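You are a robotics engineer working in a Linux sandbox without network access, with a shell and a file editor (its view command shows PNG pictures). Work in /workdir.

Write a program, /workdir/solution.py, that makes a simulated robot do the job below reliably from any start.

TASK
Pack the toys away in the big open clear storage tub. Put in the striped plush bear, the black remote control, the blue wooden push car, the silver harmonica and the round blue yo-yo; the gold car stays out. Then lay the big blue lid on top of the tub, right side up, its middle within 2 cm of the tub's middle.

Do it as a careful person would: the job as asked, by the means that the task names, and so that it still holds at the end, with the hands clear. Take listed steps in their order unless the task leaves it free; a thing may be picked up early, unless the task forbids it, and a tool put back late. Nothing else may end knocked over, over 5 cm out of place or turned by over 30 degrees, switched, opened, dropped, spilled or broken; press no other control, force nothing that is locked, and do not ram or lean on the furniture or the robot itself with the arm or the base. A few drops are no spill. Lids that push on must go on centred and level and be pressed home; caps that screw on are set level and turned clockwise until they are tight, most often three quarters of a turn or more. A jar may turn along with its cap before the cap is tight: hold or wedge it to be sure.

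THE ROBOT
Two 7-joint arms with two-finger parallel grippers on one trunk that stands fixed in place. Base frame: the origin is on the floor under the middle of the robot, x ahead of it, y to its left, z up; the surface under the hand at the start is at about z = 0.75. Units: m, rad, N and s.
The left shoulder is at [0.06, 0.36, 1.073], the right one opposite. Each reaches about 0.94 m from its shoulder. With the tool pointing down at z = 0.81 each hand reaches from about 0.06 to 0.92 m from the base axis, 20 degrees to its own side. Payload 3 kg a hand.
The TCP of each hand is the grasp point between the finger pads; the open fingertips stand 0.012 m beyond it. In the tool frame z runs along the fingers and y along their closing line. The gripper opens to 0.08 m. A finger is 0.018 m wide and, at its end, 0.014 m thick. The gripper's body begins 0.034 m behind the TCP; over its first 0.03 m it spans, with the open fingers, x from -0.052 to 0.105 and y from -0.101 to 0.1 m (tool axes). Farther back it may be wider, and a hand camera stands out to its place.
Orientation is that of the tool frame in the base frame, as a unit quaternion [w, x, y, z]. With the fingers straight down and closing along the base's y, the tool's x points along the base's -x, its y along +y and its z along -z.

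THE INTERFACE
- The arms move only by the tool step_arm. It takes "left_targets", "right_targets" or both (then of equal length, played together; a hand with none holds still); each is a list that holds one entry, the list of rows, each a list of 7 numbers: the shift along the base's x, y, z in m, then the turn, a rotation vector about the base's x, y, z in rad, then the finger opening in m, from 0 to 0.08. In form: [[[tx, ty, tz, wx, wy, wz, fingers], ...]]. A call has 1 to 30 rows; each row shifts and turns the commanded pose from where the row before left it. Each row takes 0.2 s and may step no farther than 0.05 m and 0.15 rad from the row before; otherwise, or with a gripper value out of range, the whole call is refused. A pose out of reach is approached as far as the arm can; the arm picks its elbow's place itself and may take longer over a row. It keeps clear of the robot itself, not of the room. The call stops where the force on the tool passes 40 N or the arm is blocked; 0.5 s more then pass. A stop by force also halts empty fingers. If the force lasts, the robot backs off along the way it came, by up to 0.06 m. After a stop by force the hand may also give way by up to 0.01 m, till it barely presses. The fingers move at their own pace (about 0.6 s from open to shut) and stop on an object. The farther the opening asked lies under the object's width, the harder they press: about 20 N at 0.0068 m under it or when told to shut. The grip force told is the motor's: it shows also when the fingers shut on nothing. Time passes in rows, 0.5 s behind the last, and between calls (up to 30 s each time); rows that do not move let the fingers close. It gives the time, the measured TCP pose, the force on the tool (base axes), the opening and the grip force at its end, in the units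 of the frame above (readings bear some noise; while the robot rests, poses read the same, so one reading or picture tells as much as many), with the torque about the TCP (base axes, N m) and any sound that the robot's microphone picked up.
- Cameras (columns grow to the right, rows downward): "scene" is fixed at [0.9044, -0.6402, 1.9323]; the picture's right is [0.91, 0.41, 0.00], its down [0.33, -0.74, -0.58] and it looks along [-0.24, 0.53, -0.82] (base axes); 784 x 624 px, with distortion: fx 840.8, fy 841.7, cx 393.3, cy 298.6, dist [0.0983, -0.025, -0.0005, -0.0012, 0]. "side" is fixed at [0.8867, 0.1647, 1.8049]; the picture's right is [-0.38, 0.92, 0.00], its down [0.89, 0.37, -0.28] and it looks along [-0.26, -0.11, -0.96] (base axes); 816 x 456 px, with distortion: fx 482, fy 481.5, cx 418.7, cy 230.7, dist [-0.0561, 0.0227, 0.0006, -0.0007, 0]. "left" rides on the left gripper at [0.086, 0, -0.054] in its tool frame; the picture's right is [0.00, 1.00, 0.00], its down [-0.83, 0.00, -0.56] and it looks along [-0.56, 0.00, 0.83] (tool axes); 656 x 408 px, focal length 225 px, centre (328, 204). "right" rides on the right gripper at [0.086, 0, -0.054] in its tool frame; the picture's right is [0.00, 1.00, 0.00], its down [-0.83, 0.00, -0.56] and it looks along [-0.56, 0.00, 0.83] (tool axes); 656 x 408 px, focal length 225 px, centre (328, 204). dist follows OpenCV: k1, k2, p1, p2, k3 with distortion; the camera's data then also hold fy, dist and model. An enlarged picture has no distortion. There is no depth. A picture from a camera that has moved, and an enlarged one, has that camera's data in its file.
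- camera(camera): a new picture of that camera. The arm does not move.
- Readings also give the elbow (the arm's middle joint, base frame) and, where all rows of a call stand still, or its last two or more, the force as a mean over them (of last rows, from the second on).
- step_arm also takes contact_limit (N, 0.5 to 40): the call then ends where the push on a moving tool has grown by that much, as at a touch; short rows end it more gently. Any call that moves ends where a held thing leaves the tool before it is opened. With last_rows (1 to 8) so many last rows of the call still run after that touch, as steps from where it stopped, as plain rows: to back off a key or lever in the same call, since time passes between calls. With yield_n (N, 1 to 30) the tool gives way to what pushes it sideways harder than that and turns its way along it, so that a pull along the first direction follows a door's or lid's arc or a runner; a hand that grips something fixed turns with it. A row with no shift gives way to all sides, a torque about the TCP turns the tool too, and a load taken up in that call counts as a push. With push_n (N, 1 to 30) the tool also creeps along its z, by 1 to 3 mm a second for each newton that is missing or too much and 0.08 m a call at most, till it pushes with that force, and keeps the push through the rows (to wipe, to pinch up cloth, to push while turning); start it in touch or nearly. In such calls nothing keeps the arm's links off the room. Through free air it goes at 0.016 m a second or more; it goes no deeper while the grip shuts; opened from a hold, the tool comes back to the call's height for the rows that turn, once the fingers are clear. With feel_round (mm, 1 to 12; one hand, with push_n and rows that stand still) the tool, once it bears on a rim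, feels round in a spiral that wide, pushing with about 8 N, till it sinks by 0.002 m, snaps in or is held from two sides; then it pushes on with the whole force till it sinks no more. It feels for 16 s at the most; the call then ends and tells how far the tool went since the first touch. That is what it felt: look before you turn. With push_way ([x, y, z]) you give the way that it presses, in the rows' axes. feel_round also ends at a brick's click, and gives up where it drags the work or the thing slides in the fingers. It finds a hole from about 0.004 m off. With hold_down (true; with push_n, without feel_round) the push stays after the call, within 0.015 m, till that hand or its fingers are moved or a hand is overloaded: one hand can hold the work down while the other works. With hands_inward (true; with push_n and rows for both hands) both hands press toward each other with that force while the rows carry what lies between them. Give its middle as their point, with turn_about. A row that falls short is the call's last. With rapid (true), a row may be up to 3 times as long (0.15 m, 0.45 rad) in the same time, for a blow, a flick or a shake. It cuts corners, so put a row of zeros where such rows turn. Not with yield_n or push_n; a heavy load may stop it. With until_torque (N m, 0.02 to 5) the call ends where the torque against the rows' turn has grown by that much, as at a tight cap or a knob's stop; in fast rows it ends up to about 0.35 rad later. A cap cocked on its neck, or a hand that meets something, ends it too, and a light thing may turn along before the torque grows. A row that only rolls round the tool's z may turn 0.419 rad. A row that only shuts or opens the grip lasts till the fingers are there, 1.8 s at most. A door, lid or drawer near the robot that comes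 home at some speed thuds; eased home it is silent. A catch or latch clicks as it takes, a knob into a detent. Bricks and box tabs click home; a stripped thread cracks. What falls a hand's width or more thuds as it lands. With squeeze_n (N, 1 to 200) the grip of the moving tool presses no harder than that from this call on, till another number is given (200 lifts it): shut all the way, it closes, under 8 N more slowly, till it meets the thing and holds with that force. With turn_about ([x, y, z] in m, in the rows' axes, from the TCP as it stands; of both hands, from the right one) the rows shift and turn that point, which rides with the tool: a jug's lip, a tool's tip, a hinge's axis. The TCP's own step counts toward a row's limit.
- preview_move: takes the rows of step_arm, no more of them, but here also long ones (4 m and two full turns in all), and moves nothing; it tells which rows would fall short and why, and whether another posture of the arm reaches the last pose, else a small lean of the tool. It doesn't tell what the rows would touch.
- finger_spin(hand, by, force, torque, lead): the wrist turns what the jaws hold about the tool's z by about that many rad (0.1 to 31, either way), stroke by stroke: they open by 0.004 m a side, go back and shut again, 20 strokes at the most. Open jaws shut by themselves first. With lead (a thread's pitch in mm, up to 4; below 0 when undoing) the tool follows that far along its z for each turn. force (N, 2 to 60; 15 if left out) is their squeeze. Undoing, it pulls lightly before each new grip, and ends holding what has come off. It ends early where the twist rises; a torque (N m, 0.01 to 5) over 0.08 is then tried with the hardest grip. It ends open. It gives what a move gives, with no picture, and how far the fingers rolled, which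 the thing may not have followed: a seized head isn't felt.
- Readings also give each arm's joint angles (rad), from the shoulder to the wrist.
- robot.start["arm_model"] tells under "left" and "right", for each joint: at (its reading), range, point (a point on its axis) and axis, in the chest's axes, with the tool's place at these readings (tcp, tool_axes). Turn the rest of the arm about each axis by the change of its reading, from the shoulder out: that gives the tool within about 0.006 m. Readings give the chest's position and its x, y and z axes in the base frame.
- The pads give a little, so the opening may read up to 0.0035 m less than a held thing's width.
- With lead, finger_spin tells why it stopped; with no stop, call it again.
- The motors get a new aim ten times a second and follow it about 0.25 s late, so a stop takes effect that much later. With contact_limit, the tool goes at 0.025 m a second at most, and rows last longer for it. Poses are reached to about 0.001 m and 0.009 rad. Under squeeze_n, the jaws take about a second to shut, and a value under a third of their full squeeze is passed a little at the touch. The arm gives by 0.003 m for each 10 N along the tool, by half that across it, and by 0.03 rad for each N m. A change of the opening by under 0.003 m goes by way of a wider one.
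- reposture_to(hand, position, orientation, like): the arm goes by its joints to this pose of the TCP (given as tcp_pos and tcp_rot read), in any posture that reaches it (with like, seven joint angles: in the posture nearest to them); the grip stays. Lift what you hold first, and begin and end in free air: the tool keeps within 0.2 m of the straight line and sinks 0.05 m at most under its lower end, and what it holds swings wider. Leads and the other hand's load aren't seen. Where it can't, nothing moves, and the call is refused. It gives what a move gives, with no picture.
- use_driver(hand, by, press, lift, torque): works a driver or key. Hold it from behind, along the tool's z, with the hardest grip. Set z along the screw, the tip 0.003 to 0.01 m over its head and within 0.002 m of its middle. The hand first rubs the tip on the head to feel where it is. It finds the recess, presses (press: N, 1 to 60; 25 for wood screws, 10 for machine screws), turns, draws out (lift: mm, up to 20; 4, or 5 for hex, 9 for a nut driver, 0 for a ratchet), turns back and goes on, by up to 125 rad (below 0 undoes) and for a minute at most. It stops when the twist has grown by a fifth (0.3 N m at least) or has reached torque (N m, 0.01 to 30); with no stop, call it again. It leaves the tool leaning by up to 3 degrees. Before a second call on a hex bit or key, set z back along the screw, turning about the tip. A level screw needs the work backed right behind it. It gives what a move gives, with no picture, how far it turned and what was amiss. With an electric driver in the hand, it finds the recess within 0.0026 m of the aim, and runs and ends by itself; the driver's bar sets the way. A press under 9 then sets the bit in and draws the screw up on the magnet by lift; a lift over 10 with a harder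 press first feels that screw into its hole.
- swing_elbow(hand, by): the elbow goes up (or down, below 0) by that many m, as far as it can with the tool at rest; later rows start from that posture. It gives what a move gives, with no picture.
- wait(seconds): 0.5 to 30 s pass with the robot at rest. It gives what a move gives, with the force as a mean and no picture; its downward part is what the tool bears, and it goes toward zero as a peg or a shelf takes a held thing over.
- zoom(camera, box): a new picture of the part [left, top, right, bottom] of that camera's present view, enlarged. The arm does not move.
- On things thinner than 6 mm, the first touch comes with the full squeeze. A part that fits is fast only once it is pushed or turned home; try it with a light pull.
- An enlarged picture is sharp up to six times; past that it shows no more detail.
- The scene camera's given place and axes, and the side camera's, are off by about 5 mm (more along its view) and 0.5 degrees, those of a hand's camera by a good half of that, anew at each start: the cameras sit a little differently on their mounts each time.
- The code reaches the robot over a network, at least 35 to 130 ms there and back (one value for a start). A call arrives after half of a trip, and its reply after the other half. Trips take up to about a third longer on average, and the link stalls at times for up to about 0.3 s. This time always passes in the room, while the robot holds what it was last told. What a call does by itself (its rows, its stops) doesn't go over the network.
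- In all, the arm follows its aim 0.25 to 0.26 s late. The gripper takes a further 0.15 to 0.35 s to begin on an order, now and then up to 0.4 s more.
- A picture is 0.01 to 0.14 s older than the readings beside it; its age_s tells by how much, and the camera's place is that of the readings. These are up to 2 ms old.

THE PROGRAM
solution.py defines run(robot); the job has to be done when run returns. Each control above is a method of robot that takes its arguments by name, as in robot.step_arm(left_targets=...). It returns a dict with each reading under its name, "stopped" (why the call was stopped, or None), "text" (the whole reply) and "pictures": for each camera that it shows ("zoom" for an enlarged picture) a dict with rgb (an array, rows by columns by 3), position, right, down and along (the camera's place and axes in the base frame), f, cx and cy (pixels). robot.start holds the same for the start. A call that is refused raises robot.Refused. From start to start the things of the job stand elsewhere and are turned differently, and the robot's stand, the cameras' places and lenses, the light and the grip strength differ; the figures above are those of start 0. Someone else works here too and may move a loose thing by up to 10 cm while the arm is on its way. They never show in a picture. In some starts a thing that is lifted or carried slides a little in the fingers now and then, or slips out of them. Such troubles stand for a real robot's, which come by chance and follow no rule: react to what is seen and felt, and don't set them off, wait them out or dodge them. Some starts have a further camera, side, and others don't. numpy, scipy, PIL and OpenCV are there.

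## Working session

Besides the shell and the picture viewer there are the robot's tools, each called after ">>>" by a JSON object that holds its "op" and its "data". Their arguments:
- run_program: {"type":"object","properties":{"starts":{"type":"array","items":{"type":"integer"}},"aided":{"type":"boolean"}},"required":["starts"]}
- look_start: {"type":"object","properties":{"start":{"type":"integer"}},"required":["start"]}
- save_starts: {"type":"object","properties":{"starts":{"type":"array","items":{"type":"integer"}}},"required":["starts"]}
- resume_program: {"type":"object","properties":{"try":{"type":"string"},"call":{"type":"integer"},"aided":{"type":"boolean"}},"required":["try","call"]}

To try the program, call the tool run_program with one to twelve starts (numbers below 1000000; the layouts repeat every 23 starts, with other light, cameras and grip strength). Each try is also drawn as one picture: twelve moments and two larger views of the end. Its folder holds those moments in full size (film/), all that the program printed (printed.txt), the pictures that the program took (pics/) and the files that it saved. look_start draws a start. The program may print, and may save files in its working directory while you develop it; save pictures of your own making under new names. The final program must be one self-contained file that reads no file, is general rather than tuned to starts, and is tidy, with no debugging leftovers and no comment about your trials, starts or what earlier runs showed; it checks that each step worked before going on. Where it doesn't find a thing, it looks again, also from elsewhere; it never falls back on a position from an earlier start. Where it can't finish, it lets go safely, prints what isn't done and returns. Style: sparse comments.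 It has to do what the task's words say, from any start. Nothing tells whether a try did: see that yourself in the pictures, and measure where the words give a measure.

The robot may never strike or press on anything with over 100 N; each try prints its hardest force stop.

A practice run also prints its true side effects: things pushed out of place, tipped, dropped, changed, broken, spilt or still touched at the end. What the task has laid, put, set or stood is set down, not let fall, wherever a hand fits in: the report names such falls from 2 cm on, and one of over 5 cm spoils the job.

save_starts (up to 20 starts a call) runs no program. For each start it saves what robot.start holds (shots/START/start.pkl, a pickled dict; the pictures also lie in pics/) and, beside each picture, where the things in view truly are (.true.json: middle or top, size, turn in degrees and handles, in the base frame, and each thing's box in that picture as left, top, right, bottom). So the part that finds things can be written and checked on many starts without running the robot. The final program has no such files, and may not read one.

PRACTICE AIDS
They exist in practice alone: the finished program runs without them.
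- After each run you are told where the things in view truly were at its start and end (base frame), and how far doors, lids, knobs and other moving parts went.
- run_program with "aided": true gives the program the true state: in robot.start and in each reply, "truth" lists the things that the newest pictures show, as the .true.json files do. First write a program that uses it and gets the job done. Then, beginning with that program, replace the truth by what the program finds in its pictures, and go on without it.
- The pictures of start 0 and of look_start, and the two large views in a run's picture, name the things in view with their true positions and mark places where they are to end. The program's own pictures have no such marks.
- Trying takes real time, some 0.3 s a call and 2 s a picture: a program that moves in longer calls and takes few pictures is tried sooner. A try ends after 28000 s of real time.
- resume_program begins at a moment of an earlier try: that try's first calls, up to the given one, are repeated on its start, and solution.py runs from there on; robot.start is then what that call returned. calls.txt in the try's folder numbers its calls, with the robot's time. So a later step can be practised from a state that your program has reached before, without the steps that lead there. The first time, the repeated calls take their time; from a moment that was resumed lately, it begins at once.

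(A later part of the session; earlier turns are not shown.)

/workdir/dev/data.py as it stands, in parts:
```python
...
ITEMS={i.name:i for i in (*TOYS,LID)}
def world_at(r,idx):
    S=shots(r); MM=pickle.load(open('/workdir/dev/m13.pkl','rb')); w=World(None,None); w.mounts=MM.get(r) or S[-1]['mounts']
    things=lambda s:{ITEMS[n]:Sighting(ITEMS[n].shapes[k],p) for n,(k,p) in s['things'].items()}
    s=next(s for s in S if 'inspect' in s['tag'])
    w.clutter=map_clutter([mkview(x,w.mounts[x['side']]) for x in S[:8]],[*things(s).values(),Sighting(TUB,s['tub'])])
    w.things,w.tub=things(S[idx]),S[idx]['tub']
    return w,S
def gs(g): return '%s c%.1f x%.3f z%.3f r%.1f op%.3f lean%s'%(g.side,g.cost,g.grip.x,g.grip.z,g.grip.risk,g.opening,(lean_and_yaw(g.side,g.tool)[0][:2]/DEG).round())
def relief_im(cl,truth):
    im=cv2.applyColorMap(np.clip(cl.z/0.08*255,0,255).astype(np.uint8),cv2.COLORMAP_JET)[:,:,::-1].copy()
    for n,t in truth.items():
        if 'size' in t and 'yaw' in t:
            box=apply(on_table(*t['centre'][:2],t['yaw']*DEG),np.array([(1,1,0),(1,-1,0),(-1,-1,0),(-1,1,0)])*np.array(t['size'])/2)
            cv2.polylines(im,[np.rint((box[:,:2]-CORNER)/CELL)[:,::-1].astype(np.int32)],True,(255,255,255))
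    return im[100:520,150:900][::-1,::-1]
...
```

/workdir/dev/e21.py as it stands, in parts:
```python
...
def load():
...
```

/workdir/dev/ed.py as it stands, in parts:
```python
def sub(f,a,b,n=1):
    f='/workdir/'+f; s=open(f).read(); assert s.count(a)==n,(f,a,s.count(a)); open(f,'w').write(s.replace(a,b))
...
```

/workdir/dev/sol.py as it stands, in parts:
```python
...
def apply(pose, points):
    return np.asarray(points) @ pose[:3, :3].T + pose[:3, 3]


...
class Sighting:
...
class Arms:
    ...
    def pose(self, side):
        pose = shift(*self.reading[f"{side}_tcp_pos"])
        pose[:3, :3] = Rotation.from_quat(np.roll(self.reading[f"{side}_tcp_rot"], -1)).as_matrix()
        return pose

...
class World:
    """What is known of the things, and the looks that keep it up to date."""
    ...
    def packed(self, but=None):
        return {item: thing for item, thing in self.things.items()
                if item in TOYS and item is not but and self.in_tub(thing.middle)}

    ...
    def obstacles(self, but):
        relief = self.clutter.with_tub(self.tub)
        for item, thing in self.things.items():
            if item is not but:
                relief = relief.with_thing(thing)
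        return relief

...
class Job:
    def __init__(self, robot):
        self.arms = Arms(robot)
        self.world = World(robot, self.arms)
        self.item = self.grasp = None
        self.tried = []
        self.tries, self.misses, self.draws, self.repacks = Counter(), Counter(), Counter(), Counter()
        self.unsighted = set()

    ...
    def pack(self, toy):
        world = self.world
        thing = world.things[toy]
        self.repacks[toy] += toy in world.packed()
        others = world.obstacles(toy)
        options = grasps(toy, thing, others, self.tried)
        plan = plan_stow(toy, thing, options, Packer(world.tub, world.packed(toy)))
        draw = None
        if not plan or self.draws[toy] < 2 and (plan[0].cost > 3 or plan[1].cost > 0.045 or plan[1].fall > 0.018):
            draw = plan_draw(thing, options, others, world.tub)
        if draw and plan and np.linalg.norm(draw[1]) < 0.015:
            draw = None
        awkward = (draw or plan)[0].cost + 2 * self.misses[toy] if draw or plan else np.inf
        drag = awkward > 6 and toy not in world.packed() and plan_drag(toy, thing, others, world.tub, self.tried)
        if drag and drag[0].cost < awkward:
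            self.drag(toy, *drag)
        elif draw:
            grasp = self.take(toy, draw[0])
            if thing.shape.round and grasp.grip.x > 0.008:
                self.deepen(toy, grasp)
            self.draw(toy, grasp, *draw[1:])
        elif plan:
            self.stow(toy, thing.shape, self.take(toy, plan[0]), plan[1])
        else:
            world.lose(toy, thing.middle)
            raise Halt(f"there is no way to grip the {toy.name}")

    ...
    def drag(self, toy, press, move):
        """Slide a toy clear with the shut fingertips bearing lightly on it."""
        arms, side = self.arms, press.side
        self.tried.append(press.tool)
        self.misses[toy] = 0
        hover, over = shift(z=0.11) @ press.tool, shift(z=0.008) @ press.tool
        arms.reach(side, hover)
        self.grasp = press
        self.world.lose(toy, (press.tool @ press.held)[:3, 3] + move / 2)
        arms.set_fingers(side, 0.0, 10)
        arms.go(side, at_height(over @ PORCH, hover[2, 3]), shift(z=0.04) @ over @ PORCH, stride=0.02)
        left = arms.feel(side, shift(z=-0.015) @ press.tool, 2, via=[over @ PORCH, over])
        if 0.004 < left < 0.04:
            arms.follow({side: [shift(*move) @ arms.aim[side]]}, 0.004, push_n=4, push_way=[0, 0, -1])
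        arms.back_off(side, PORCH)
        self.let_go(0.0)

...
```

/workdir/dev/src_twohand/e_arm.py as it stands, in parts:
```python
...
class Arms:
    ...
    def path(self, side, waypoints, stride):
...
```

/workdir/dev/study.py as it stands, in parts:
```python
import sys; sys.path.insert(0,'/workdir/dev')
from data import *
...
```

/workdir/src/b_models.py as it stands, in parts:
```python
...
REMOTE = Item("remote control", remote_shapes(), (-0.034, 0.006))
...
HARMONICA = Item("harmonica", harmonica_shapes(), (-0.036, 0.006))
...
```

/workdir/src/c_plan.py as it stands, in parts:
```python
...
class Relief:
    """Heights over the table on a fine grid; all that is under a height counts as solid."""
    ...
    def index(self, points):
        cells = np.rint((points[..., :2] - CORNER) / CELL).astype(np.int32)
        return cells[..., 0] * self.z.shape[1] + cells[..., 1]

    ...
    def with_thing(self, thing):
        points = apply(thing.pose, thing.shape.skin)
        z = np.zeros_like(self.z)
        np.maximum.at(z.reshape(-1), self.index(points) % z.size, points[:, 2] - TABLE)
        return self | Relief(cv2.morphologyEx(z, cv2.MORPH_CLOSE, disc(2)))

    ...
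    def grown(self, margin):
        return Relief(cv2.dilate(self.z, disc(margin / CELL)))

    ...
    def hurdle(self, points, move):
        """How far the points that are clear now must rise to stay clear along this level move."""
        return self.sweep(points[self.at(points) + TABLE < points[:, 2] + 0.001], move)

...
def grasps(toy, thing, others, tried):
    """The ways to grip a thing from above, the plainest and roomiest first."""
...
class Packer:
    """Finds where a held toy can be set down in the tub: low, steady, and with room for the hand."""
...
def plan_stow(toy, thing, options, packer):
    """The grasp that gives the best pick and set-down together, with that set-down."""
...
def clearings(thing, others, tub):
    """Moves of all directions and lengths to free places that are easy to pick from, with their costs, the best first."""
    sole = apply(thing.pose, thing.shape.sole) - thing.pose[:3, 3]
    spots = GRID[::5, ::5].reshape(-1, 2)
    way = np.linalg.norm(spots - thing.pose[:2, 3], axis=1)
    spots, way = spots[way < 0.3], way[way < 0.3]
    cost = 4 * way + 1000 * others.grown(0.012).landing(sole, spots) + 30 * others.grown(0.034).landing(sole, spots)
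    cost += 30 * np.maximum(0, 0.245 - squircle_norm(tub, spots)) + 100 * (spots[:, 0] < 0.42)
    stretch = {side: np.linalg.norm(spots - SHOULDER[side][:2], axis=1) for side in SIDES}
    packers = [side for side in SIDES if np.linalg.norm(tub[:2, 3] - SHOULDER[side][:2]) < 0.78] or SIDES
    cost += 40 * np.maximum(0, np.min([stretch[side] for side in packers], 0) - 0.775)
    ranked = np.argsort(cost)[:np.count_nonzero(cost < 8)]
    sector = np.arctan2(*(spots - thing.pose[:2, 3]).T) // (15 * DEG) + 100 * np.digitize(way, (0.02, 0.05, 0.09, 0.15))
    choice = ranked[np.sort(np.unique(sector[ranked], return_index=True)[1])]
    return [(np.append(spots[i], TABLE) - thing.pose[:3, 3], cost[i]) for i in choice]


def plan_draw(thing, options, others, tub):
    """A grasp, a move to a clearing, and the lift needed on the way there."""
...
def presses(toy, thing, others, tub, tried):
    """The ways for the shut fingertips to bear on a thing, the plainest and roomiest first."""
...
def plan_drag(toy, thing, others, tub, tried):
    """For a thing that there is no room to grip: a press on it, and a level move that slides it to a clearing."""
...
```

```bash
cd /workdir && cp dev/v4.py solution.py; for s in 6 19; do echo == $s; cat runs/066_start$s/log.txt | grep -v "reposture\|recheck\|width\|inspect\|track True\|stow fall" | cut -c1-130 | head -60; done
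```

```text
== 6
[22/12] survey tub e[0 0] y0 lid e[0 0 0] y-0 t0/0 s0.89 bear e[1 0 0] y2 t0/None s0.76 car e[0 0 0] y1 t0/0 s0.81 yo-y e[1 0 0] y
[29/14] TEST on clear pencil case plush bear [ 0.822 -0.066] 0.040
[29/14] TAKE plush bear right cost 0.500 grip (0.000 0.000 0) lean [1. 8.]
[42/16]    t 102 striped plush bear moved [-0.016  0.005 -0.029] tilt None
[43/16]    t 105 striped plush bear moved [-0.011 -0.021 -0.006] tilt None
[43/16] TESTED plush bear
[47/18] find bear e[-1  4 -3] y10 t0/None s0.72
[52/20] TAKE plush bear right cost 3.500 grip (-0.025 0.000 2) lean [ 4. -7.]
[59/22]   DRAW [-0.037 -0.021  0.   ] 0.002
[62/22]    t 150 striped plush bear moved [ 0.006 -0.001  0.   ] tilt None
[63/22]    t 153 striped plush bear moved [ 0.024  0.005 -0.003] tilt None
[67/24] find bear e[ 3 -1  0] y1 t0/None s0.79
[72/26] TAKE plush bear left cost 10.528 grip (-0.025 0.000 2) lean [-24. -23.]
[84/29]   DRAW [-0.025  0.001  0.   ] 0.002
[95/31] find bear e[0 0 0] y2 t0/None s0.79
[100/33] TAKE plush bear right cost 0.583 grip (0.000 0.000 0) lean [ 2. -8.]
[115/36]    t 279 striped plush bear moved [-0.007 -0.003 -0.004] tilt None
[123/38] TEST on gold toy car remote control [ 0.694 -0.314] 0.055
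[123/38] TAKE remote control right cost 1.000 grip (0.024 0.000 0.000) lean [ 0. -0.]
[135/40]    t 330 black remote control moved [ 0.01   0.051 -0.056] tilt 178
[136/40] TESTED remote control
[142/42] find cont1 e[ 0 -1  0] y-0 t0/178 s0.76
[147/44] TAKE remote control right cost 1.600 grip (0.024 0.000 0.000) lean [-8.  1.]
[164/47]    t 398 black remote control moved [-0.001 -0.001 -0.005] tilt 178
[172/49] TEST on white battery tray push car [0.619 0.462] 0.055
[172/49] TAKE push car left cost 0.000 grip (-0.002 0.000 0.000) lean [ 0. -0.]
[182/51]    t 453 blue wooden push car moved [ 0.008  0.    -0.047] tilt 16
[183/51] TESTED push car
[187/53] find car e[-2  0 -8] y1 t0/16 s0.67
[191/55] TAKE push car left cost 0.000 grip (-0.009 1.571 0.000) lean [ 0. -0.]
[205/58]    t 511 blue wooden push car moved [ 0.     0.001 -0.01 ] tilt 0
[212/60] TEST on blue tub lid harmonica [ 0.403 -0.223] 0.025
[212/60] TAKE harmonica right cost 3.000 grip (0.000 0.000 0) lean [ 0. -0.]
[225/62]    t 566 harmonica moved [-0.008  0.005 -0.012] tilt 7
[226/62] TESTED harmonica
[230/64] find harm e[  2  -1 -11] y1 t0/7 s0.81
[237/66] TAKE harmonica right cost 3.000 grip (0.034 0.000 2) lean [ 0. -0.]
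[244/68]   DRAW [ 0.104 -0.053  0.   ] 0.019
[247/68]    t 621 harmonica moved [ 0.    0.   -0.01] tilt 0
[252/70] find harm e[2 1 0] y0 t0/0 s0.90
[257/72] TAKE harmonica right cost 0.000 grip (0.000 0.000 0) lean [ 0. -0.]
[269/75]   feel left 0.003
[277/77] TEST on clear pencil case yo-yo [ 0.816 -0.07 ] 0.055
[277/77] TAKE yo-yo left cost 3.975 grip (0.000 0.000 0) lean [-31. -22.]
[286/79]    t 721 yo-yo moved [-0.092  0.001 -0.055] tilt 180
[287/79] TESTED yo-yo
[292/81] find yo-y e[1 0 0] y0 t0/180 s0.81
[297/83] TAKE yo-yo right cost 0.000 grip (0.000 0.000 0) lean [ 0. -0.]
[312/86]    t 794 yo-yo moved [ 0.001 -0.004 -0.008] tilt 180
[319/88] cpu 67.618
== 19
[22/12] survey tub e[0 1] y-0 lid e[0 1 0] y0 t0/0 s0.90 bear e[0 0 0] y1 t0/None s0.76 car e[0 0 0] y-0 t0/0 s0.84 yo-y e[0 0 0] 
[27/14] TEST on white battery tray plush bear [0.501 0.415] 0.055
[27/14] TAKE plush bear left cost 1.500 grip (0.000 0.000 0) lean [-24.  -4.]
[43/17]    t 100 striped plush bear moved [-0.019  0.022 -0.051] tilt None
[44/17] TESTED plush bear
[50/19] find bear e[ 0  2 -2] y-0 t0/None s0.81
[54/21] DRAG plush bear left cost 5.111 x 0.040 at [0.503 0.475 0.82 ] lean [ 0. -0.] [-0.037 -0.068  0.   ]
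[59/21]   feel left 0.008
[60/21]    t 146 striped plush bear moved [-0.04  -0.062 -0.003] tilt None
[61/21]    t 148 striped plush bear moved [ 0.006 -0.004  0.003] tilt None
[67/23] find bear e[0 2 0] y1 t0/None s0.77
[71/25] TAKE plush bear left cost 0.000 grip (0.000 0.000 0) lean [ 0. -0.]
[85/28]    t 202 striped plush bear moved [ 0.001 -0.005  0.   ] tilt None
[89/30] TEST on blue tub lid remote control [ 0.425 -0.096] 0.025
[89/30] TAKE remote control right cost 1.559 grip (0.024 0.000 0.000) lean [-21. -12.]
[100/32]    t 241 black remote control moved [ 0.    -0.001 -0.01 ] tilt 0
[101/32] TESTED remote control
[107/34] find cont e[  2  -1 -15] y0 t0/0 s0.60
[116/36] TAKE remote control left cost 0.700 grip (0.024 0.000 0.000) lean [ 0. -0.]
[120/37]   feel left 0.003
[135/40]    t 315 black remote control moved [-0.001  0.    -0.022] tilt 0
[140/42] TEST on gold toy car push car [ 0.612 -0.456] 0.055
[140/42] TAKE push car right cost 0.821 grip (-0.009 1.571 0.000) lean [3. 8.]
[153/44]    t 366 blue wooden push car moved [-0.014 -0.083 -0.054] tilt 110
[154/44]    t 368 blue wooden push car moved [ 0.019 -0.021 -0.011] tilt 112
[154/44] TESTED push car
[158/46] find FAILED
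[174/51] find FAILED
[187/59] survey tub e[0 1] y-0 lid e[0 1 0] y0 t0/0 s0.90 yo-y e[0 0 0] y-0 t0/0 s0.85 harm e[-1  1  0] y-0 t0/0 s0.82 bear e[-1 -
[187/59] TAKE push car right cost 0.000 grip (0.000 0.000 0.000) lean [ 0. -0.]
[192/60]   feel left 0.003
[212/64] TEST on clear pencil case harmonica [ 0.807 -0.242] 0.040
[212/64] TAKE harmonica right cost 0.000 grip (0.000 0.000 0) lean [ 0. -0.]
[224/66]    t 525 harmonica moved [ 0.001  0.003 -0.04 ] tilt 0
[225/66] TESTED harmonica
[229/68] find harm e[0 1 0] y1 t0/0 s0.86
[238/70] DRAG harmonica right cost 4.647 x -0.022 at [ 0.806 -0.261  0.783] lean [ 0. -0.] [-0.077  0.049  0.   ]
[251/72] find harm e[-1  1  0] y0 t0/0 s0.87
[260/74] DRAG harmonica right cost 4.000 x 0.000 at [ 0.799 -0.179  0.783] lean [ 0. -0.] [-0.069  0.059  0.   ]
[266/74]   feel left 0.016
[274/76] find harm e[0 1 0] y-1 t0/0 s0.90
[283/78] TAKE harmonica right cost 0.000 grip (0.000 0.000 0) lean [ 0. -0.]
[298/81]    t 721 blue wooden push car moved [ 0.002  0.01  -0.004] tilt 113
[298/81]    t 721 harmonica moved [ 0.002  0.    -0.006] tilt 2
[308/83] TEST on blue tub lid yo-yo [ 0.455 -0.206] 0.025
[308/83] TAKE yo-yo left cost 2.375 grip (0.000 0.000 0) lean [-26. -28.]
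[318/85]    t 770 yo-yo moved [ 0.001  0.005 -0.009] tilt 0
[319/85] TESTED yo-yo
[326/87] find yo-y e[-1  2  2] y0 t3/0 s0.63
[333/89] TAKE yo-yo left cost 0.000 grip (0.000 0.000 0) lean [-3.  0.]
[346/92]    t 840 yo-yo moved [ 0.002 -0.001 -0.018] tilt 0
[352/94] cpu 80.351
```

```bash
cd /workdir && for s in 3 11; do echo == $s; cat runs/066_start$s/log.txt | grep -v "reposture\|recheck\|width\|inspect\|track True\|stow fall\|HALT the fingers" | sed 's/  */ /g' | cut -c1-120 | head -110; done
```

```text
== 3
[22/12] survey tub e[-1 0] y0 lid e[0 0 0] y0 t0/0 s0.92 bear e[-1 0 0] y-0 t0/None s0.77 car e[-1 0 0] y0 t0/0 s0.77 yo
[27/14] TEST on gold toy car plush bear [ 0.716 -0.397] 0.055
[27/14] TAKE plush bear right cost 0.000 grip (0.000 0.000 0) lean [ 0. -0.]
[37/16] t 91 striped plush bear moved [-0.014 0.037 -0.035] tilt None
[38/16] t 94 striped plush bear moved [ 0.009 0.004 -0.001] tilt None
[38/16] TESTED plush bear
[42/18] find bear e[ 0 1 -4] y2 t43/None s0.80
[47/20] TAKE plush bear right cost 0.000 grip (0.000 0.000 0) lean [-41. -13.]
[64/23] t 155 striped plush bear moved [ 0.006 -0.001 -0.002] tilt None
[65/23] t 158 striped plush bear moved [ 0.004 -0.004 0. ] tilt None
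[73/25] TEST on gold toy car remote control [ 0.812 -0.468] 0.055
[73/25] TAKE remote control right cost 0.000 grip (0.024 0.000 0.000) lean [ 0. -0.]
[86/27] t 212 black remote control moved [-0.013 -0.032 -0.037] tilt 87
[87/27] TESTED remote control
[91/29] find cont3 e[ 3 -6 -18] y-9 t0/90 s0.62
[96/31] DRAG remote control right cost 10.954 x 0.030 at [ 0.821 -0.485 0.79 ] lean [-12. -9.] [ 0.058 -0.014 0. ]
[101/31] t 255 black remote control moved [-0.006 -0.007 -0.001] tilt 79
[101/31] t 255 gold toy car moved [-0.028 -0.001 0. ] tilt 0
[101/31] feel left 0.048
[108/33] find cont3 e[ 6 -4 -17] y-7 t0/79 s0.67
[113/35] TAKE remote control right cost 16.589 grip (0.024 0.000 0.000) lean [2. 8.]
[118/36] t 295 black remote control moved [ 0.024 -0.008 -0.016] tilt 0
[118/36] t 295 gold toy car moved [-0.01 0. 0. ] tilt 0
[118/36] feel left 0.024
[126/38] find cont e[ 1 4 -1] y1 t0/0 s0.78
[131/40] DRAG remote control right cost 4.938 x 0.000 at [ 0.821 -0.516 0.793] lean [-12. -8.] [ 0.052 -0.008 0. ]
[137/40] feel left 0.015
[138/40] t 349 black remote control moved [ 0.05 -0.008 0. ] tilt 0
[145/42] find cont e[ 0 1 -1] y1 t0/0 s0.74
[150/44] DRAG remote control right cost 4.938 x 0.000 at [ 0.87 -0.526 0.793] lean [-11. -10.] [0.013 0.032 0. ]
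[158/44] feel left 0.015
[159/44] t 405 black remote control moved [0.014 0.032 0. ] tilt 0
[166/46] find cont e[ 2 3 -1] y-1 t0/0 s0.74
[171/48] DRAG remote control right cost 4.938 x 0.000 at [ 0.884 -0.493 0.793] lean [-11. -10.] [-0.021 -0.031 0. ]
[177/48] feel left 0.015
[178/48] t 460 black remote control moved [-0.02 -0.03 0. ] tilt 0
[185/50] find cont e[-1 2 -1] y1 t0/0 s0.74
[190/52] DRAG remote control right cost 4.938 x 0.000 at [ 0.863 -0.523 0.793] lean [ -7. -13.] [0.022 0.03 0. ]
[196/52] feel left 0.017
[197/52] t 515 black remote control moved [0.022 0.03 0. ] tilt 0
[204/54] find cont e[ 1 2 -1] y-1 t0/0 s0.73
[209/56] DRAG remote control right cost 4.938 x 0.000 at [ 0.886 -0.491 0.793] lean [ -8. -13.] [-0.021 -0.031 0. ]
[217/56] feel left 0.015
[218/56] t 573 black remote control moved [-0.02 -0.031 0. ] tilt 0
[225/58] find cont e[ 0 1 -1] y2 t0/0 s0.75
[230/60] DRAG remote control right cost 4.938 x 0.000 at [ 0.864 -0.523 0.793] lean [ -4. -14.] [0.021 0.031 0. ]
[236/60] feel left 0.015
[237/60] t 626 black remote control moved [0.02 0.031 0. ] tilt 0
[244/62] find cont e[ 1 3 -1] y-1 t0/0 s0.73
[249/64] TEST on blue tub lid push car [ 0.512 -0.128] 0.025
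[249/64] TAKE push car left cost 0.500 grip (-0.002 0.000 0.000) lean [-6. -5.]
[259/66] t 677 blue wooden push car moved [ 0.012 0.005 -0.02 ] tilt 0
[260/66] TESTED push car
[267/68] find car e[-1 1 -6] y-0 t0/0 s0.74
[274/70] TAKE push car right cost 0.000 grip (-0.009 1.571 0.000) lean [ 0. -0.]
[289/73] t 755 blue wooden push car moved [-0.003 0.004 -0.006] tilt 0
[297/75] DRAG harmonica right cost 4.938 x 0.000 at [ 0.842 -0.099 0.785] lean [ -9. -12.] [-0.058 -0.005 0. ]
[305/75] feel left 0.015
[306/75] t 806 harmonica moved [-0.056 -0.005 0. ] tilt 0
[313/77] find harm e[0 0 0] y0 t0/0 s0.86
[318/79] TEST on clear pencil case harmonica [ 0.854 -0.058] 0.040
[318/79] TAKE harmonica right cost 2.500 grip (0.000 0.000 0) lean [24. 1.]
[328/81] t 860 harmonica moved [ 0. 0. -0.04] tilt 0
[329/81] TESTED harmonica
[333/83] find harm e[2 1 0] y-1 t0/0 s0.83
[338/85] DRAG harmonica right cost 5.585 x -0.022 at [ 0.848 -0.079 0.785] lean [ -3. -15.] [-0.073 -0.021 0. ]
[347/85] feel left 0.015
[348/85] t 916 harmonica moved [-0.072 -0.022 0. ] tilt 0
[355/87] find harm e[1 1 0] y0 t0/0 s0.88
[360/89] TAKE harmonica right cost 0.000 grip (0.000 0.000 0) lean [ 0. -0.]
[374/92] t 978 blue wooden push car moved [-0.002 0.004 0. ] tilt 0
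[374/92] t 978 harmonica moved [-0.001 -0.002 -0.018] tilt 0
[380/94] TEST on blue tub lid yo-yo [ 0.555 -0.16 ] 0.025
[380/94] TAKE yo-yo left cost 3.725 grip (0.000 0.000 0) lean [ -8. -33.]
[391/96] t 1028 yo-yo moved [ 0.004 -0.005 -0.015] tilt 27
[392/96] TESTED yo-yo
[399/98] find yo-y e[ 0 2 -8] y0 t0/27 s0.76
[408/100] TAKE yo-yo left cost 0.000 grip (0.000 0.000 0) lean [ 0. -0.]
[427/104] t 1111 blue wooden push car moved [0.004 0.003 0. ] tilt 0
[427/104] t 1111 yo-yo moved [-0.008 -0.003 -0.016] tilt 0
[434/106] DRAG remote control right cost 4.938 x 0.000 at [ 0.883 -0.494 0.793] lean [-11. -10.] [-0.02 -0.031 0. ]
[442/106] feel left 0.015
[443/106] t 1155 black remote control moved [-0.019 -0.03 0. ] tilt 0
[450/108] find cont e[ 0 3 -1] y1 t0/0 s0.74
[455/110] DRAG remote control right cost 4.938 x 0.000 at [ 0.863 -0.523 0.793] lean [-11. -10.] [0.021 0.029 0. ]
[461/110] feel left 0.015
[462/110] t 1209 black remote control moved [0.02 0.027 0. ] tilt 0
[469/112] find cont e[ 1 2 -1] y1 t0/0 s0.73
[474/114] DRAG remote control right cost 4.938 x 0.000 at [ 0.884 -0.494 0.793] lean [ -7. -13.] [-0.019 -0.029 0. ]
[480/114] feel left 0.015
[481/114] t 1264 black remote control moved [-0.018 -0.028 0. ] tilt 0
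[488/116] find cont e[ 0 1 -1] y1 t0/0 s0.74
[493/118] DRAG remote control right cost 4.938 x 0.000 at [ 0.864 -0.522 0.793] lean [ -7. -13.] [0.021 0.03 0. ]
[501/118] feel left 0.015
[502/118] t 1322 black remote control moved [0.022 0.03 0. ] tilt 0
[509/120] find cont e[ 1 4 -1] y1 t0/0 s0.72
[514/122] DRAG remote control right cost 4.938 x 0.000 at [ 0.886 -0.487 0.793] lean [ -2. -15.] [-0.02 -0.034 0. ]
[521/122] feel left 0.015
[522/122] t 1380 black remote control moved [-0.02 -0.034 0. ] tilt 0
[530/124] find cont e[ 0 1 -1] y1 t0/0 s0.75
[535/126] DRAG remote control right cost 4.938 x 0.000 at [ 0.864 -0.524 0.793] lean [ -5. -14.] [0.021 0.032 0. ]
[543/126] feel left 0.015
[544/126] t 1437 black remote control moved [0.02 0.03 0. ] tilt 0
[551/128] find cont e[ 2 3 -1] y1 t0/0 s0.73
[556/130] DRAG remote control right cost 4.938 x 0.000 at [ 0.886 -0.489 0.793] lean [ -2. -15.] [-0.021 -0.031 0. ]
[562/130] feel left 0.015
[570/132] find cont e[ 0 3 -1] y1 t0/0 s0.74
[576/134] cpu 101.779
== 11
[22/12] survey tub e[1 0] y-0 lid e[1 0 0] y0 t0/0 s0.91 bear e[0 0 0] y1 t0/None s0.76 car e[2 0 0] y1 t0/0 s0.82 yo-y 
[31/14] TEST on clear pencil case plush bear [ 0.823 -0.101] 0.040
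[31/14] TAKE plush bear right cost 0.500 grip (0.000 0.000 0) lean [-6. -5.]
[47/17] t 110 striped plush bear moved [-0.017 0. -0.031] tilt None
[48/17] TESTED plush bear
[52/19] find bear e[ 0 2 -1] y5 t21/None s0.80
[61/21] TAKE plush bear right cost 11.682 grip (0.000 0.000 0) lean [ 10. -21.]
[69/23] t 156 striped plush bear moved [-0.003 0.019 -0.005] tilt None
[71/24] HALT the plush bear is not where it was
[75/26] find bear e[ 5 3 -4] y12 t0/None s0.68
[84/28] TAKE plush bear right cost 10.148 grip (-0.025 0.000 2) lean [ 25. -28.]
[97/31] DRAW [-0.057 -0.017 0. ] 0.015
[101/31] t 225 striped plush bear moved [ 0.015 -0.011 0. ] tilt None
[105/33] find bear e[ 1 1 -1] y4 t0/None s0.76
[114/35] TAKE plush bear right cost 0.000 grip (0.000 0.000 0) lean [ 0. -0.]
[136/39] t 300 striped plush bear moved [-0.003 -0.002 -0.005] tilt None
[148/41] TEST on blue tub lid remote control [ 0.396 -0.397] 0.025
[148/41] TAKE remote control right cost 0.500 grip (0.024 0.000 0.000) lean [ 6. -6.]
[159/43] t 358 black remote control moved [ 0. 0. -0.01] tilt 0
[160/43] TESTED remote control
[166/45] find cont e[ 1 -2 -4] y0 t7/0 s0.75
[175/47] TAKE remote control right cost 0.152 grip (0.024 0.000 0.000) lean [-6. 3.]
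[190/50] t 427 black remote control moved [ 0.001 -0.003 -0.014] tilt 0
[200/52] TEST on blue tub lid push car [ 0.484 -0.295] 0.025
[200/52] TAKE push car left cost 0.000 grip (-0.002 0.000 0.000) lean [ 0. -0.]
[210/54] t 481 blue wooden push car moved [ 0.001 0. -0.017] tilt 0
[211/54] TESTED push car
[218/56] find car e[ 0 0 -6] y-0 t0/0 s0.70
[223/58] TAKE push car left cost 0.000 grip (-0.009 1.571 0.000) lean [ 0. -0.]
[236/61] t 551 blue wooden push car moved [ 0. 0.001 -0.006] tilt 0
[243/63] TAKE harmonica left cost 3.600 grip (0.034 0.000 2) lean [ -2. -16.]
[250/65] DRAW [-0.121 -0.081 0. ] 0.009
[260/67] find harm e[1 1 0] y-1 t0/0 s0.89
[265/69] TEST on blue tub lid harmonica [ 0.406 -0.153] 0.040
[265/69] TAKE harmonica right cost 0.000 grip (0.000 0.000 0) lean [ 0. -0.]
[276/71] t 665 harmonica moved [-0.006 0.029 -0.038] tilt 9
[277/71] t 668 harmonica moved [ 0. 0.005 -0.003] tilt 0
[277/71] TESTED harmonica
[284/73] find harm e[ 1 -2 0] y-1 t0/0 s0.86
[289/75] TAKE harmonica left cost 13.777 grip (-0.034 0.000 2) lean [ -1. -46.]
[294/76] feel left 0.011
[306/78] find harm e[ 2 -2 0] y-0 t0/0 s0.81
[315/80] TAKE harmonica left cost 14.777 grip (-0.034 0.000 2) lean [ -1. -46.]
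[320/81] feel left 0.011
[330/83] find harm e[ 1 -3 0] y-1 t0/0 s0.81
[339/85] TAKE harmonica left cost 15.198 grip (-0.034 0.000 2) lean [ 5. -23.]
[343/86] feel left 0.011
[352/88] find harm e[ 1 -3 0] y0 t0/0 s0.80
[361/90] TAKE harmonica left cost 15.198 grip (-0.034 0.000 2) lean [ 6. -23.]
[366/91] feel left 0.011
[376/93] find harm e[ 1 -2 0] y1 t0/0 s0.81
[385/95] TAKE harmonica left cost 15.590 grip (-0.034 0.000 2) lean [ -0. -42.]
[390/96] feel left 0.011
[400/98] find harm e[ 1 -2 0] y-0 t0/0 s0.81
[409/100] TAKE harmonica left cost 16.198 grip (-0.034 0.000 2) lean [ 6. -23.]
[413/101] feel left 0.011
[422/103] find harm e[ 1 -2 0] y-1 t0/0 s0.81
[431/105] TAKE harmonica left cost 16.198 grip (-0.034 0.000 2) lean [ 5. -23.]
[436/106] feel left 0.011
[446/108] find harm e[ 1 -3 0] y0 t0/0 s0.81
[455/110] TAKE harmonica left cost 16.360 grip (-0.034 0.000 2) lean [ 9. -37.]
[460/111] feel left 0.011
[470/113] find harm e[ 1 -3 0] y1 t0/0 s0.81
[479/115] TEST on blue tub lid yo-yo [ 0.375 -0.147] 0.055
[479/115] TAKE yo-yo left cost 0.000 grip (0.000 0.000 0) lean [ 0. -0.]
[483/116] t 1186 yo-yo moved [ 0.071 -0.028 0. ] tilt 0
[488/118] HALT the yo-yo is not where it was
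[492/120] find yo-y e[2 0 0] y0 t0/0 s0.84
[496/122] TEST on clear pencil case yo-yo [ 0.801 -0.104] 0.055
[496/122] TAKE yo-yo left cost 1.875 grip (0.000 0.000 0) lean [-23. -19.]
[511/125] t 1243 yo-yo moved [-0.008 -0.028 -0.056] tilt 0
[512/125] TESTED yo-yo
[517/127] find yo-y e[2 0 0] y0 t0/0 s0.86
[522/129] TAKE yo-yo right cost 0.500 grip (0.000 0.000 0) lean [-2. -8.]
[539/132] t 1318 yo-yo moved [ 0.003 -0.009 -0.011] tilt 0
[545/134] TAKE harmonica left cost 13.590 grip (-0.034 0.000 2) lean [ -0. -42.]
[550/135] feel left 0.011
[562/137] find harm e[ 1 -2 0] y-1 t0/0 s0.82
[571/139] TAKE harmonica left cost 14.777 grip (-0.034 0.000 2) lean [ -2. -46.]
[576/140] feel left 0.011
[586/142] find harm e[ 1 -3 0] y-0 t0/0 s0.81
[595/144] TAKE harmonica left cost 15.198 grip (-0.034 0.000 2) lean [ 6. -23.]
[599/145] feel left 0.011
[608/147] find harm e[ 1 -2 0] y-0 t0/0 s0.82
[617/149] TAKE harmonica left cost 15.198 grip (-0.034 0.000 2) lean [ 6. -23.]
[622/150] feel left 0.011
[632/152] find harm e[ 1 -3 0] y-0 t0/0 s0.81
[641/154] TAKE harmonica left cost 15.777 grip (-0.034 0.000 2) lean [ -1. -46.]
[646/155] feel left 0.011
[656/157] find harm e[ 1 -2 0] y-0 t0/0 s0.82
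[665/159] TAKE harmonica left cost 16.198 grip (-0.034 0.000 2) lean [ 6. -23.]
[669/160] feel left 0.011
[678/162] find harm e[ 1 -2 0] y-1 t0/0 s0.81
[687/164] TAKE harmonica left cost 16.198 grip (-0.034 0.000 2) lean [ 5. -23.]
[692/165] feel left 0.011
[702/167] find harm e[ 1 -2 0] y-0 t0/0 s0.82
[712/169] cpu 208.500
```

```bash
cd /workdir/dev && cat > /tmp/q.py <<'E'
import sys; sys.path.insert(0,'/workdir/dev')
from study import *
ims=[]
for r,idx,toy in (('066_start3',47,REMOTE),('066_start11',74,HARMONICA)):
    w,S=world_at(r,idx); th=w.things[toy]; o=w.obstacles(toy)
    pickle.dump((w.clutter.z,w.tub,{i.name:(i.shapes.index(t.shape),t.pose) for i,t in w.things.items()},toy.name),open(f'/workdir/dev/case_{r}.pkl','wb'))
    G=grasps(toy,th,o,[]); print(r,th.pose[:3,3],[gs(g) for g in G[:3]])
    print(' stow',plan_stow(toy,th,G,Packer(w.tub,w.packed(toy))) is not None)
    d=plan_draw(th,G,o,w.tub); print(' draw',d and (gs(d[0]),d[1:]))
    C=clearings(th,o,w.tub); print(' clear',len(C),[(m[:2].round(3),round(c,1)) for m,c in C[:6]])
    P=presses(toy,th,o,w.tub,[]); print(' press',[gs(g) for g in P[:3]])
    im=relief_im(o.with_thing(th),S[idx]['truth']); ims.append(im)
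cv2.imwrite('/tmp/a.png',np.vstack(ims)[:,:,::-1])
E
python3 /tmp/q.py
```

```text
066_start3 [ 0.881 -0.489  0.75 ] ['right c24.8 x0.024 z0.022 r0.0 op0.048 lean[ 21. -21.]', 'right c25.8 x0.024 z0.022 r0.0 op0.048 lean[ 24. -24.]', 'right c28.1 x0.024 z0.022 r0.0 op0.036 lean[ 17. -19.]']
 stow True
 draw ('right c24.8 x0.024 z0.022 r0.0 op0.048 lean[ 21. -21.]', (array([-0.081,  0.199,  0.   ]), np.float64(0.08499999284744263)))
 clear 13 [(array([-0.081,  0.199]), np.float64(0.9)), (array([-0.121,  0.199]), np.float64(0.9)), (array([-0.191,  0.189]), np.float64(1.1)), (array([-0.251,  0.119]), np.float64(1.1)), (array([-0.281, -0.001]), np.float64(1.1)), (array([-0.281,  0.009]), np.float64(1.1))]
 press ['right c4.9 x0.000 z0.031 r0.0 op0.000 lean[-11. -10.]', 'right c4.9 x0.000 z0.031 r0.0 op0.000 lean[-10. -11.]', 'right c4.9 x0.000 z0.031 r0.0 op0.000 lean[ -8. -13.]']
066_start11 [ 0.405 -0.12   0.75 ] ['left c13.8 x-0.034 z0.018 r2.0 op0.052 lean[ -1. -46.]', 'left c15.2 x-0.034 z0.018 r2.0 op0.052 lean[  6. -23.]', 'right c15.2 x-0.034 z0.018 r2.0 op0.052 lean[  6. -23.]']
 stow True
 draw ('left c13.8 x-0.034 z0.018 r2.0 op0.052 lean[ -1. -46.]', (array([ 0.015, -0.16 ,  0.   ]), np.float64(0.02808493655119746)))
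 clear 11 [(array([ 0.175, -0.1  ]), np.float64(0.8)), (array([ 0.175, -0.11 ]), np.float64(0.8)), (array([ 0.175, -0.18 ]), np.float64(1.0)), (array([ 0.015, -0.16 ]), np.float64(1.1)), (array([ 0.255, -0.06 ]), np.float64(1.1)), (array([ 0.145, -0.26 ]), np.float64(1.6))]
 press ['left c5.4 x-0.042 z0.021 r0.0 op0.000 lean[ 0. -0.]', 'right c5.4 x-0.042 z0.021 r0.0 op0.000 lean[ 0. -0.]', 'left c5.4 x-0.042 z0.021 r0.0 op0.000 lean[ 0. -0.]']
```

View /tmp/a.png

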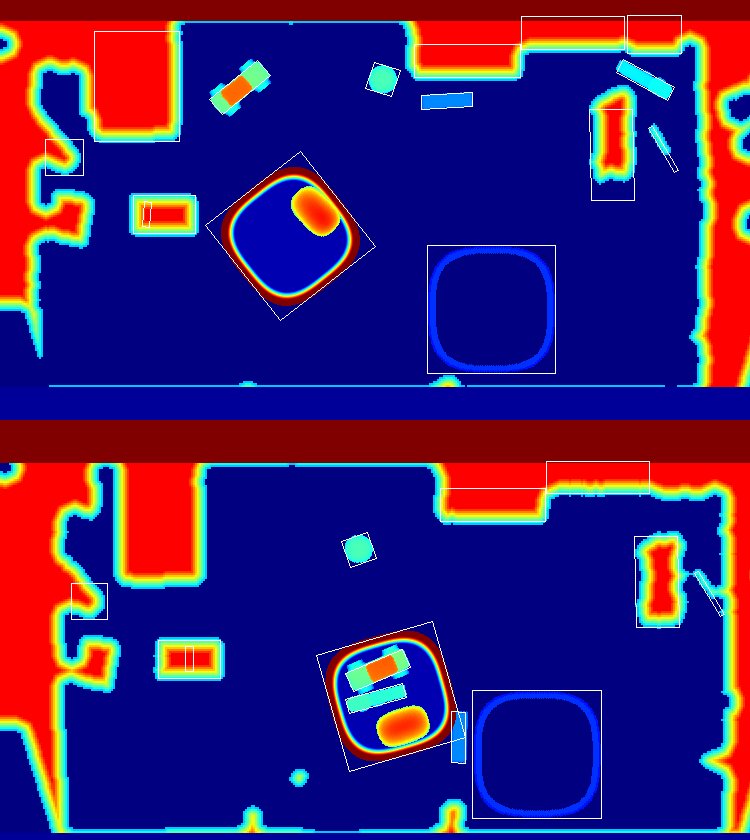

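```bash
cd /workdir && python3 - <<'E'
import sys; sys.path.insert(0,'dev')
from ed import *
sub('src/c_plan.py',"+ 100 * (spots[:, 0] < 0.42)","+ 40 * np.maximum(0, 0.44 - spots[:, 0])")
sub('src/g_job.py',"self.tries, self.misses, self.draws, self.repacks = Counter(), Counter(), Counter(), Counter()","self.tries, self.misses, self.draws, self.drags, self.repacks = (Counter() for _ in range(5))")
sub('src/g_job.py',"if drag and drag[0].cost < awkward:","if drag and drag[0].cost * 2 ** self.drags[toy] < awkward:")
sub('src/g_job.py',"cost + 2 * self.misses[toy] if","cost + 2 * self.misses[toy] ** 2 if")
sub('src/g_job.py',"""        self.misses[toy] = 0
        hover,""","""        self.misses[toy] = 0
        self.drags[toy] += 1
        hover,""")
E
cat src/[a-z]_*.py > dev/sol.py; cd dev; cat > /tmp/q.py <<'E'
import sys; sys.path.insert(0,'/workdir/dev')
from study import *
for r in ('066_start3','066_start11'):
    z,tub,T,n=pickle.load(open(f'/workdir/dev/case_{r}.pkl','rb')); w=World(None,None); w.clutter=Relief(z); w.tub=tub; w.things={ITEMS[k]:Sighting(ITEMS[k].shapes[j],p) for k,(j,p) in T.items()}; toy=ITEMS[n]
    th=w.things[toy]; o=w.obstacles(toy)
    C=clearings(th,o,w.tub); sole=apply(th.pose,th.shape.sole); print(' clear',len(C),[(m[:2].round(3).tolist(),round(float(c),1),round(float(o.grown(.003).hurdle(sole,m)),3)) for m,c in C[:30]])
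    d=plan_drag(toy,th,o,w.tub,[]); print(r,d and (gs(d[0]),d[1]))
E
python3 /tmp/q.py
```

```text
 clear 13 [([-0.081, 0.199], 0.9, 0.07), ([-0.121, 0.199], 0.9, 0.07), ([-0.191, 0.189], 1.1, 0.07), ([-0.251, 0.119], 1.1, 0.07), ([-0.281, -0.001], 1.1, 0.068), ([-0.281, 0.009], 1.1, 0.068), ([-0.071, 0.269], 1.8, 0.07), ([-0.021, -0.031], 3.2, 0.0), ([-0.011, -0.021], 3.3, 0.0), ([-0.011, -0.011], 3.5, 0.0), ([-0.001, -0.001], 3.5, 0.0), ([-0.001, 0.009], 3.7, 0.0), ([-0.001, -0.011], 3.8, 0.0)]
066_start3 ('right c4.9 x0.000 z0.031 r0.0 op0.000 lean[-11. -10.]', array([-0.021, -0.031,  0.   ]))
 clear 20 [([0.175, -0.1], 0.8, 0.014), ([0.175, -0.11], 0.8, 0.014), ([0.175, -0.18], 1.0, 0.014), ([0.255, -0.06], 1.1, 0.108), ([0.145, -0.26], 1.6, 0.014), ([0.295, 0.0], 1.8, 0.108), ([0.015, -0.16], 1.9, 0.014), ([0.005, -0.13], 2.1, 0.014), ([-0.015, -0.12], 2.5, 0.014), ([-0.015, -0.15], 2.6, 0.014), ([0.135, -0.04], 2.8, 0.107), ([-0.005, -0.09], 3.2, 0.014), ([-0.035, -0.12], 3.3, 0.014), ([-0.045, -0.15], 3.8, 0.014), ([-0.025, -0.08], 4.1, 0.014), ([-0.055, -0.09], 4.7, 0.014), ([0.145, -0.03], 5.8, 0.108), ([-0.085, -0.14], 5.9, 0.014), ([0.285, 0.08], 6.0, 0.108), ([0.025, 0.29], 7.3, 0.108)]
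066_start11 None
```

```bash
cd /workdir && python3 - <<'E'
import sys; sys.path.insert(0,'dev')
from ed import *
sub('src/c_plan.py',"+ 40 * np.maximum(0, 0.44 - spots[:, 0])","+ 3 * (spots[:, 0] < 0.42) + 100 * (spots[:, 0] < 0.28)")
E
cat src/[a-z]_*.py > dev/sol.py; cd dev; python3 /tmp/q.py | cut -c1-700
```

```text
 clear 13 [([-0.081, 0.199], 0.9, 0.07), ([-0.121, 0.199], 0.9, 0.07), ([-0.191, 0.189], 1.1, 0.07), ([-0.251, 0.119], 1.1, 0.07), ([-0.281, -0.001], 1.1, 0.068), ([-0.281, 0.009], 1.1, 0.068), ([-0.071, 0.269], 1.8, 0.07), ([-0.021, -0.031], 3.2, 0.0), ([-0.011, -0.021], 3.3, 0.0), ([-0.011, -0.011], 3.5, 0.0), ([-0.001, -0.001], 3.5, 0.0), ([-0.001, 0.009], 3.7, 0.0), ([-0.001, -0.011], 3.8, 0.0)]
066_start3 ('right c4.9 x0.000 z0.031 r0.0 op0.000 lean[-11. -10.]', array([-0.021, -0.031,  0.   ]))
 clear 22 [([0.175, -0.1], 0.8, 0.014), ([0.175, -0.11], 0.8, 0.014), ([0.175, -0.18], 1.0, 0.014), ([0.015, -0.16], 1.1, 0.014), ([0.255, -0.06], 1.1, 0.108), ([0.145, -0.26], 1.6, 0.014), ([0.295, 0.0], 1.8, 0.108), ([0.135, -0.04], 2.8, 0.107), ([-0.045, -0.11], 3.5, 0.014), ([-0.015, -0.12], 3.5, 0.014), ([-0.015, -0.15], 3.6, 0.014), ([-0.045, -0.15], 3.6, 0.014), ([-0.065, -0.1], 3.9, 0.014), ([0.005, -0.13], 3.9, 0.014), ([-0.085, -0.14], 4.1, 0.014), ([-0.035, -0.08], 4.6, 0.014), ([-0.005, -0.09], 4.6, 0.014), ([0.145, -0.03], 5.8, 0.108), ([0.285, 0.08], 6.0, 0.108), ([-0.125, 0.26], 6.0, 0.108), ([0.015, 0.29], 6.8, 0.108), ([-0.115, 0.07], 7.8, 0.108)]
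066_start11 None
```

```bash
cd /workdir && python3 - <<'E'
import sys; sys.path.insert(0,'dev')
from ed import *
sub('src/c_plan.py',"+ 3 * (spots[:, 0] < 0.42) + 100 * (spots[:, 0] < 0.28)","+ 100 * (spots[:, 0] < 0.42)")
E
dev/build.sh dev/truthpose.py dev/aid2.py
```

```text
(no output)
```

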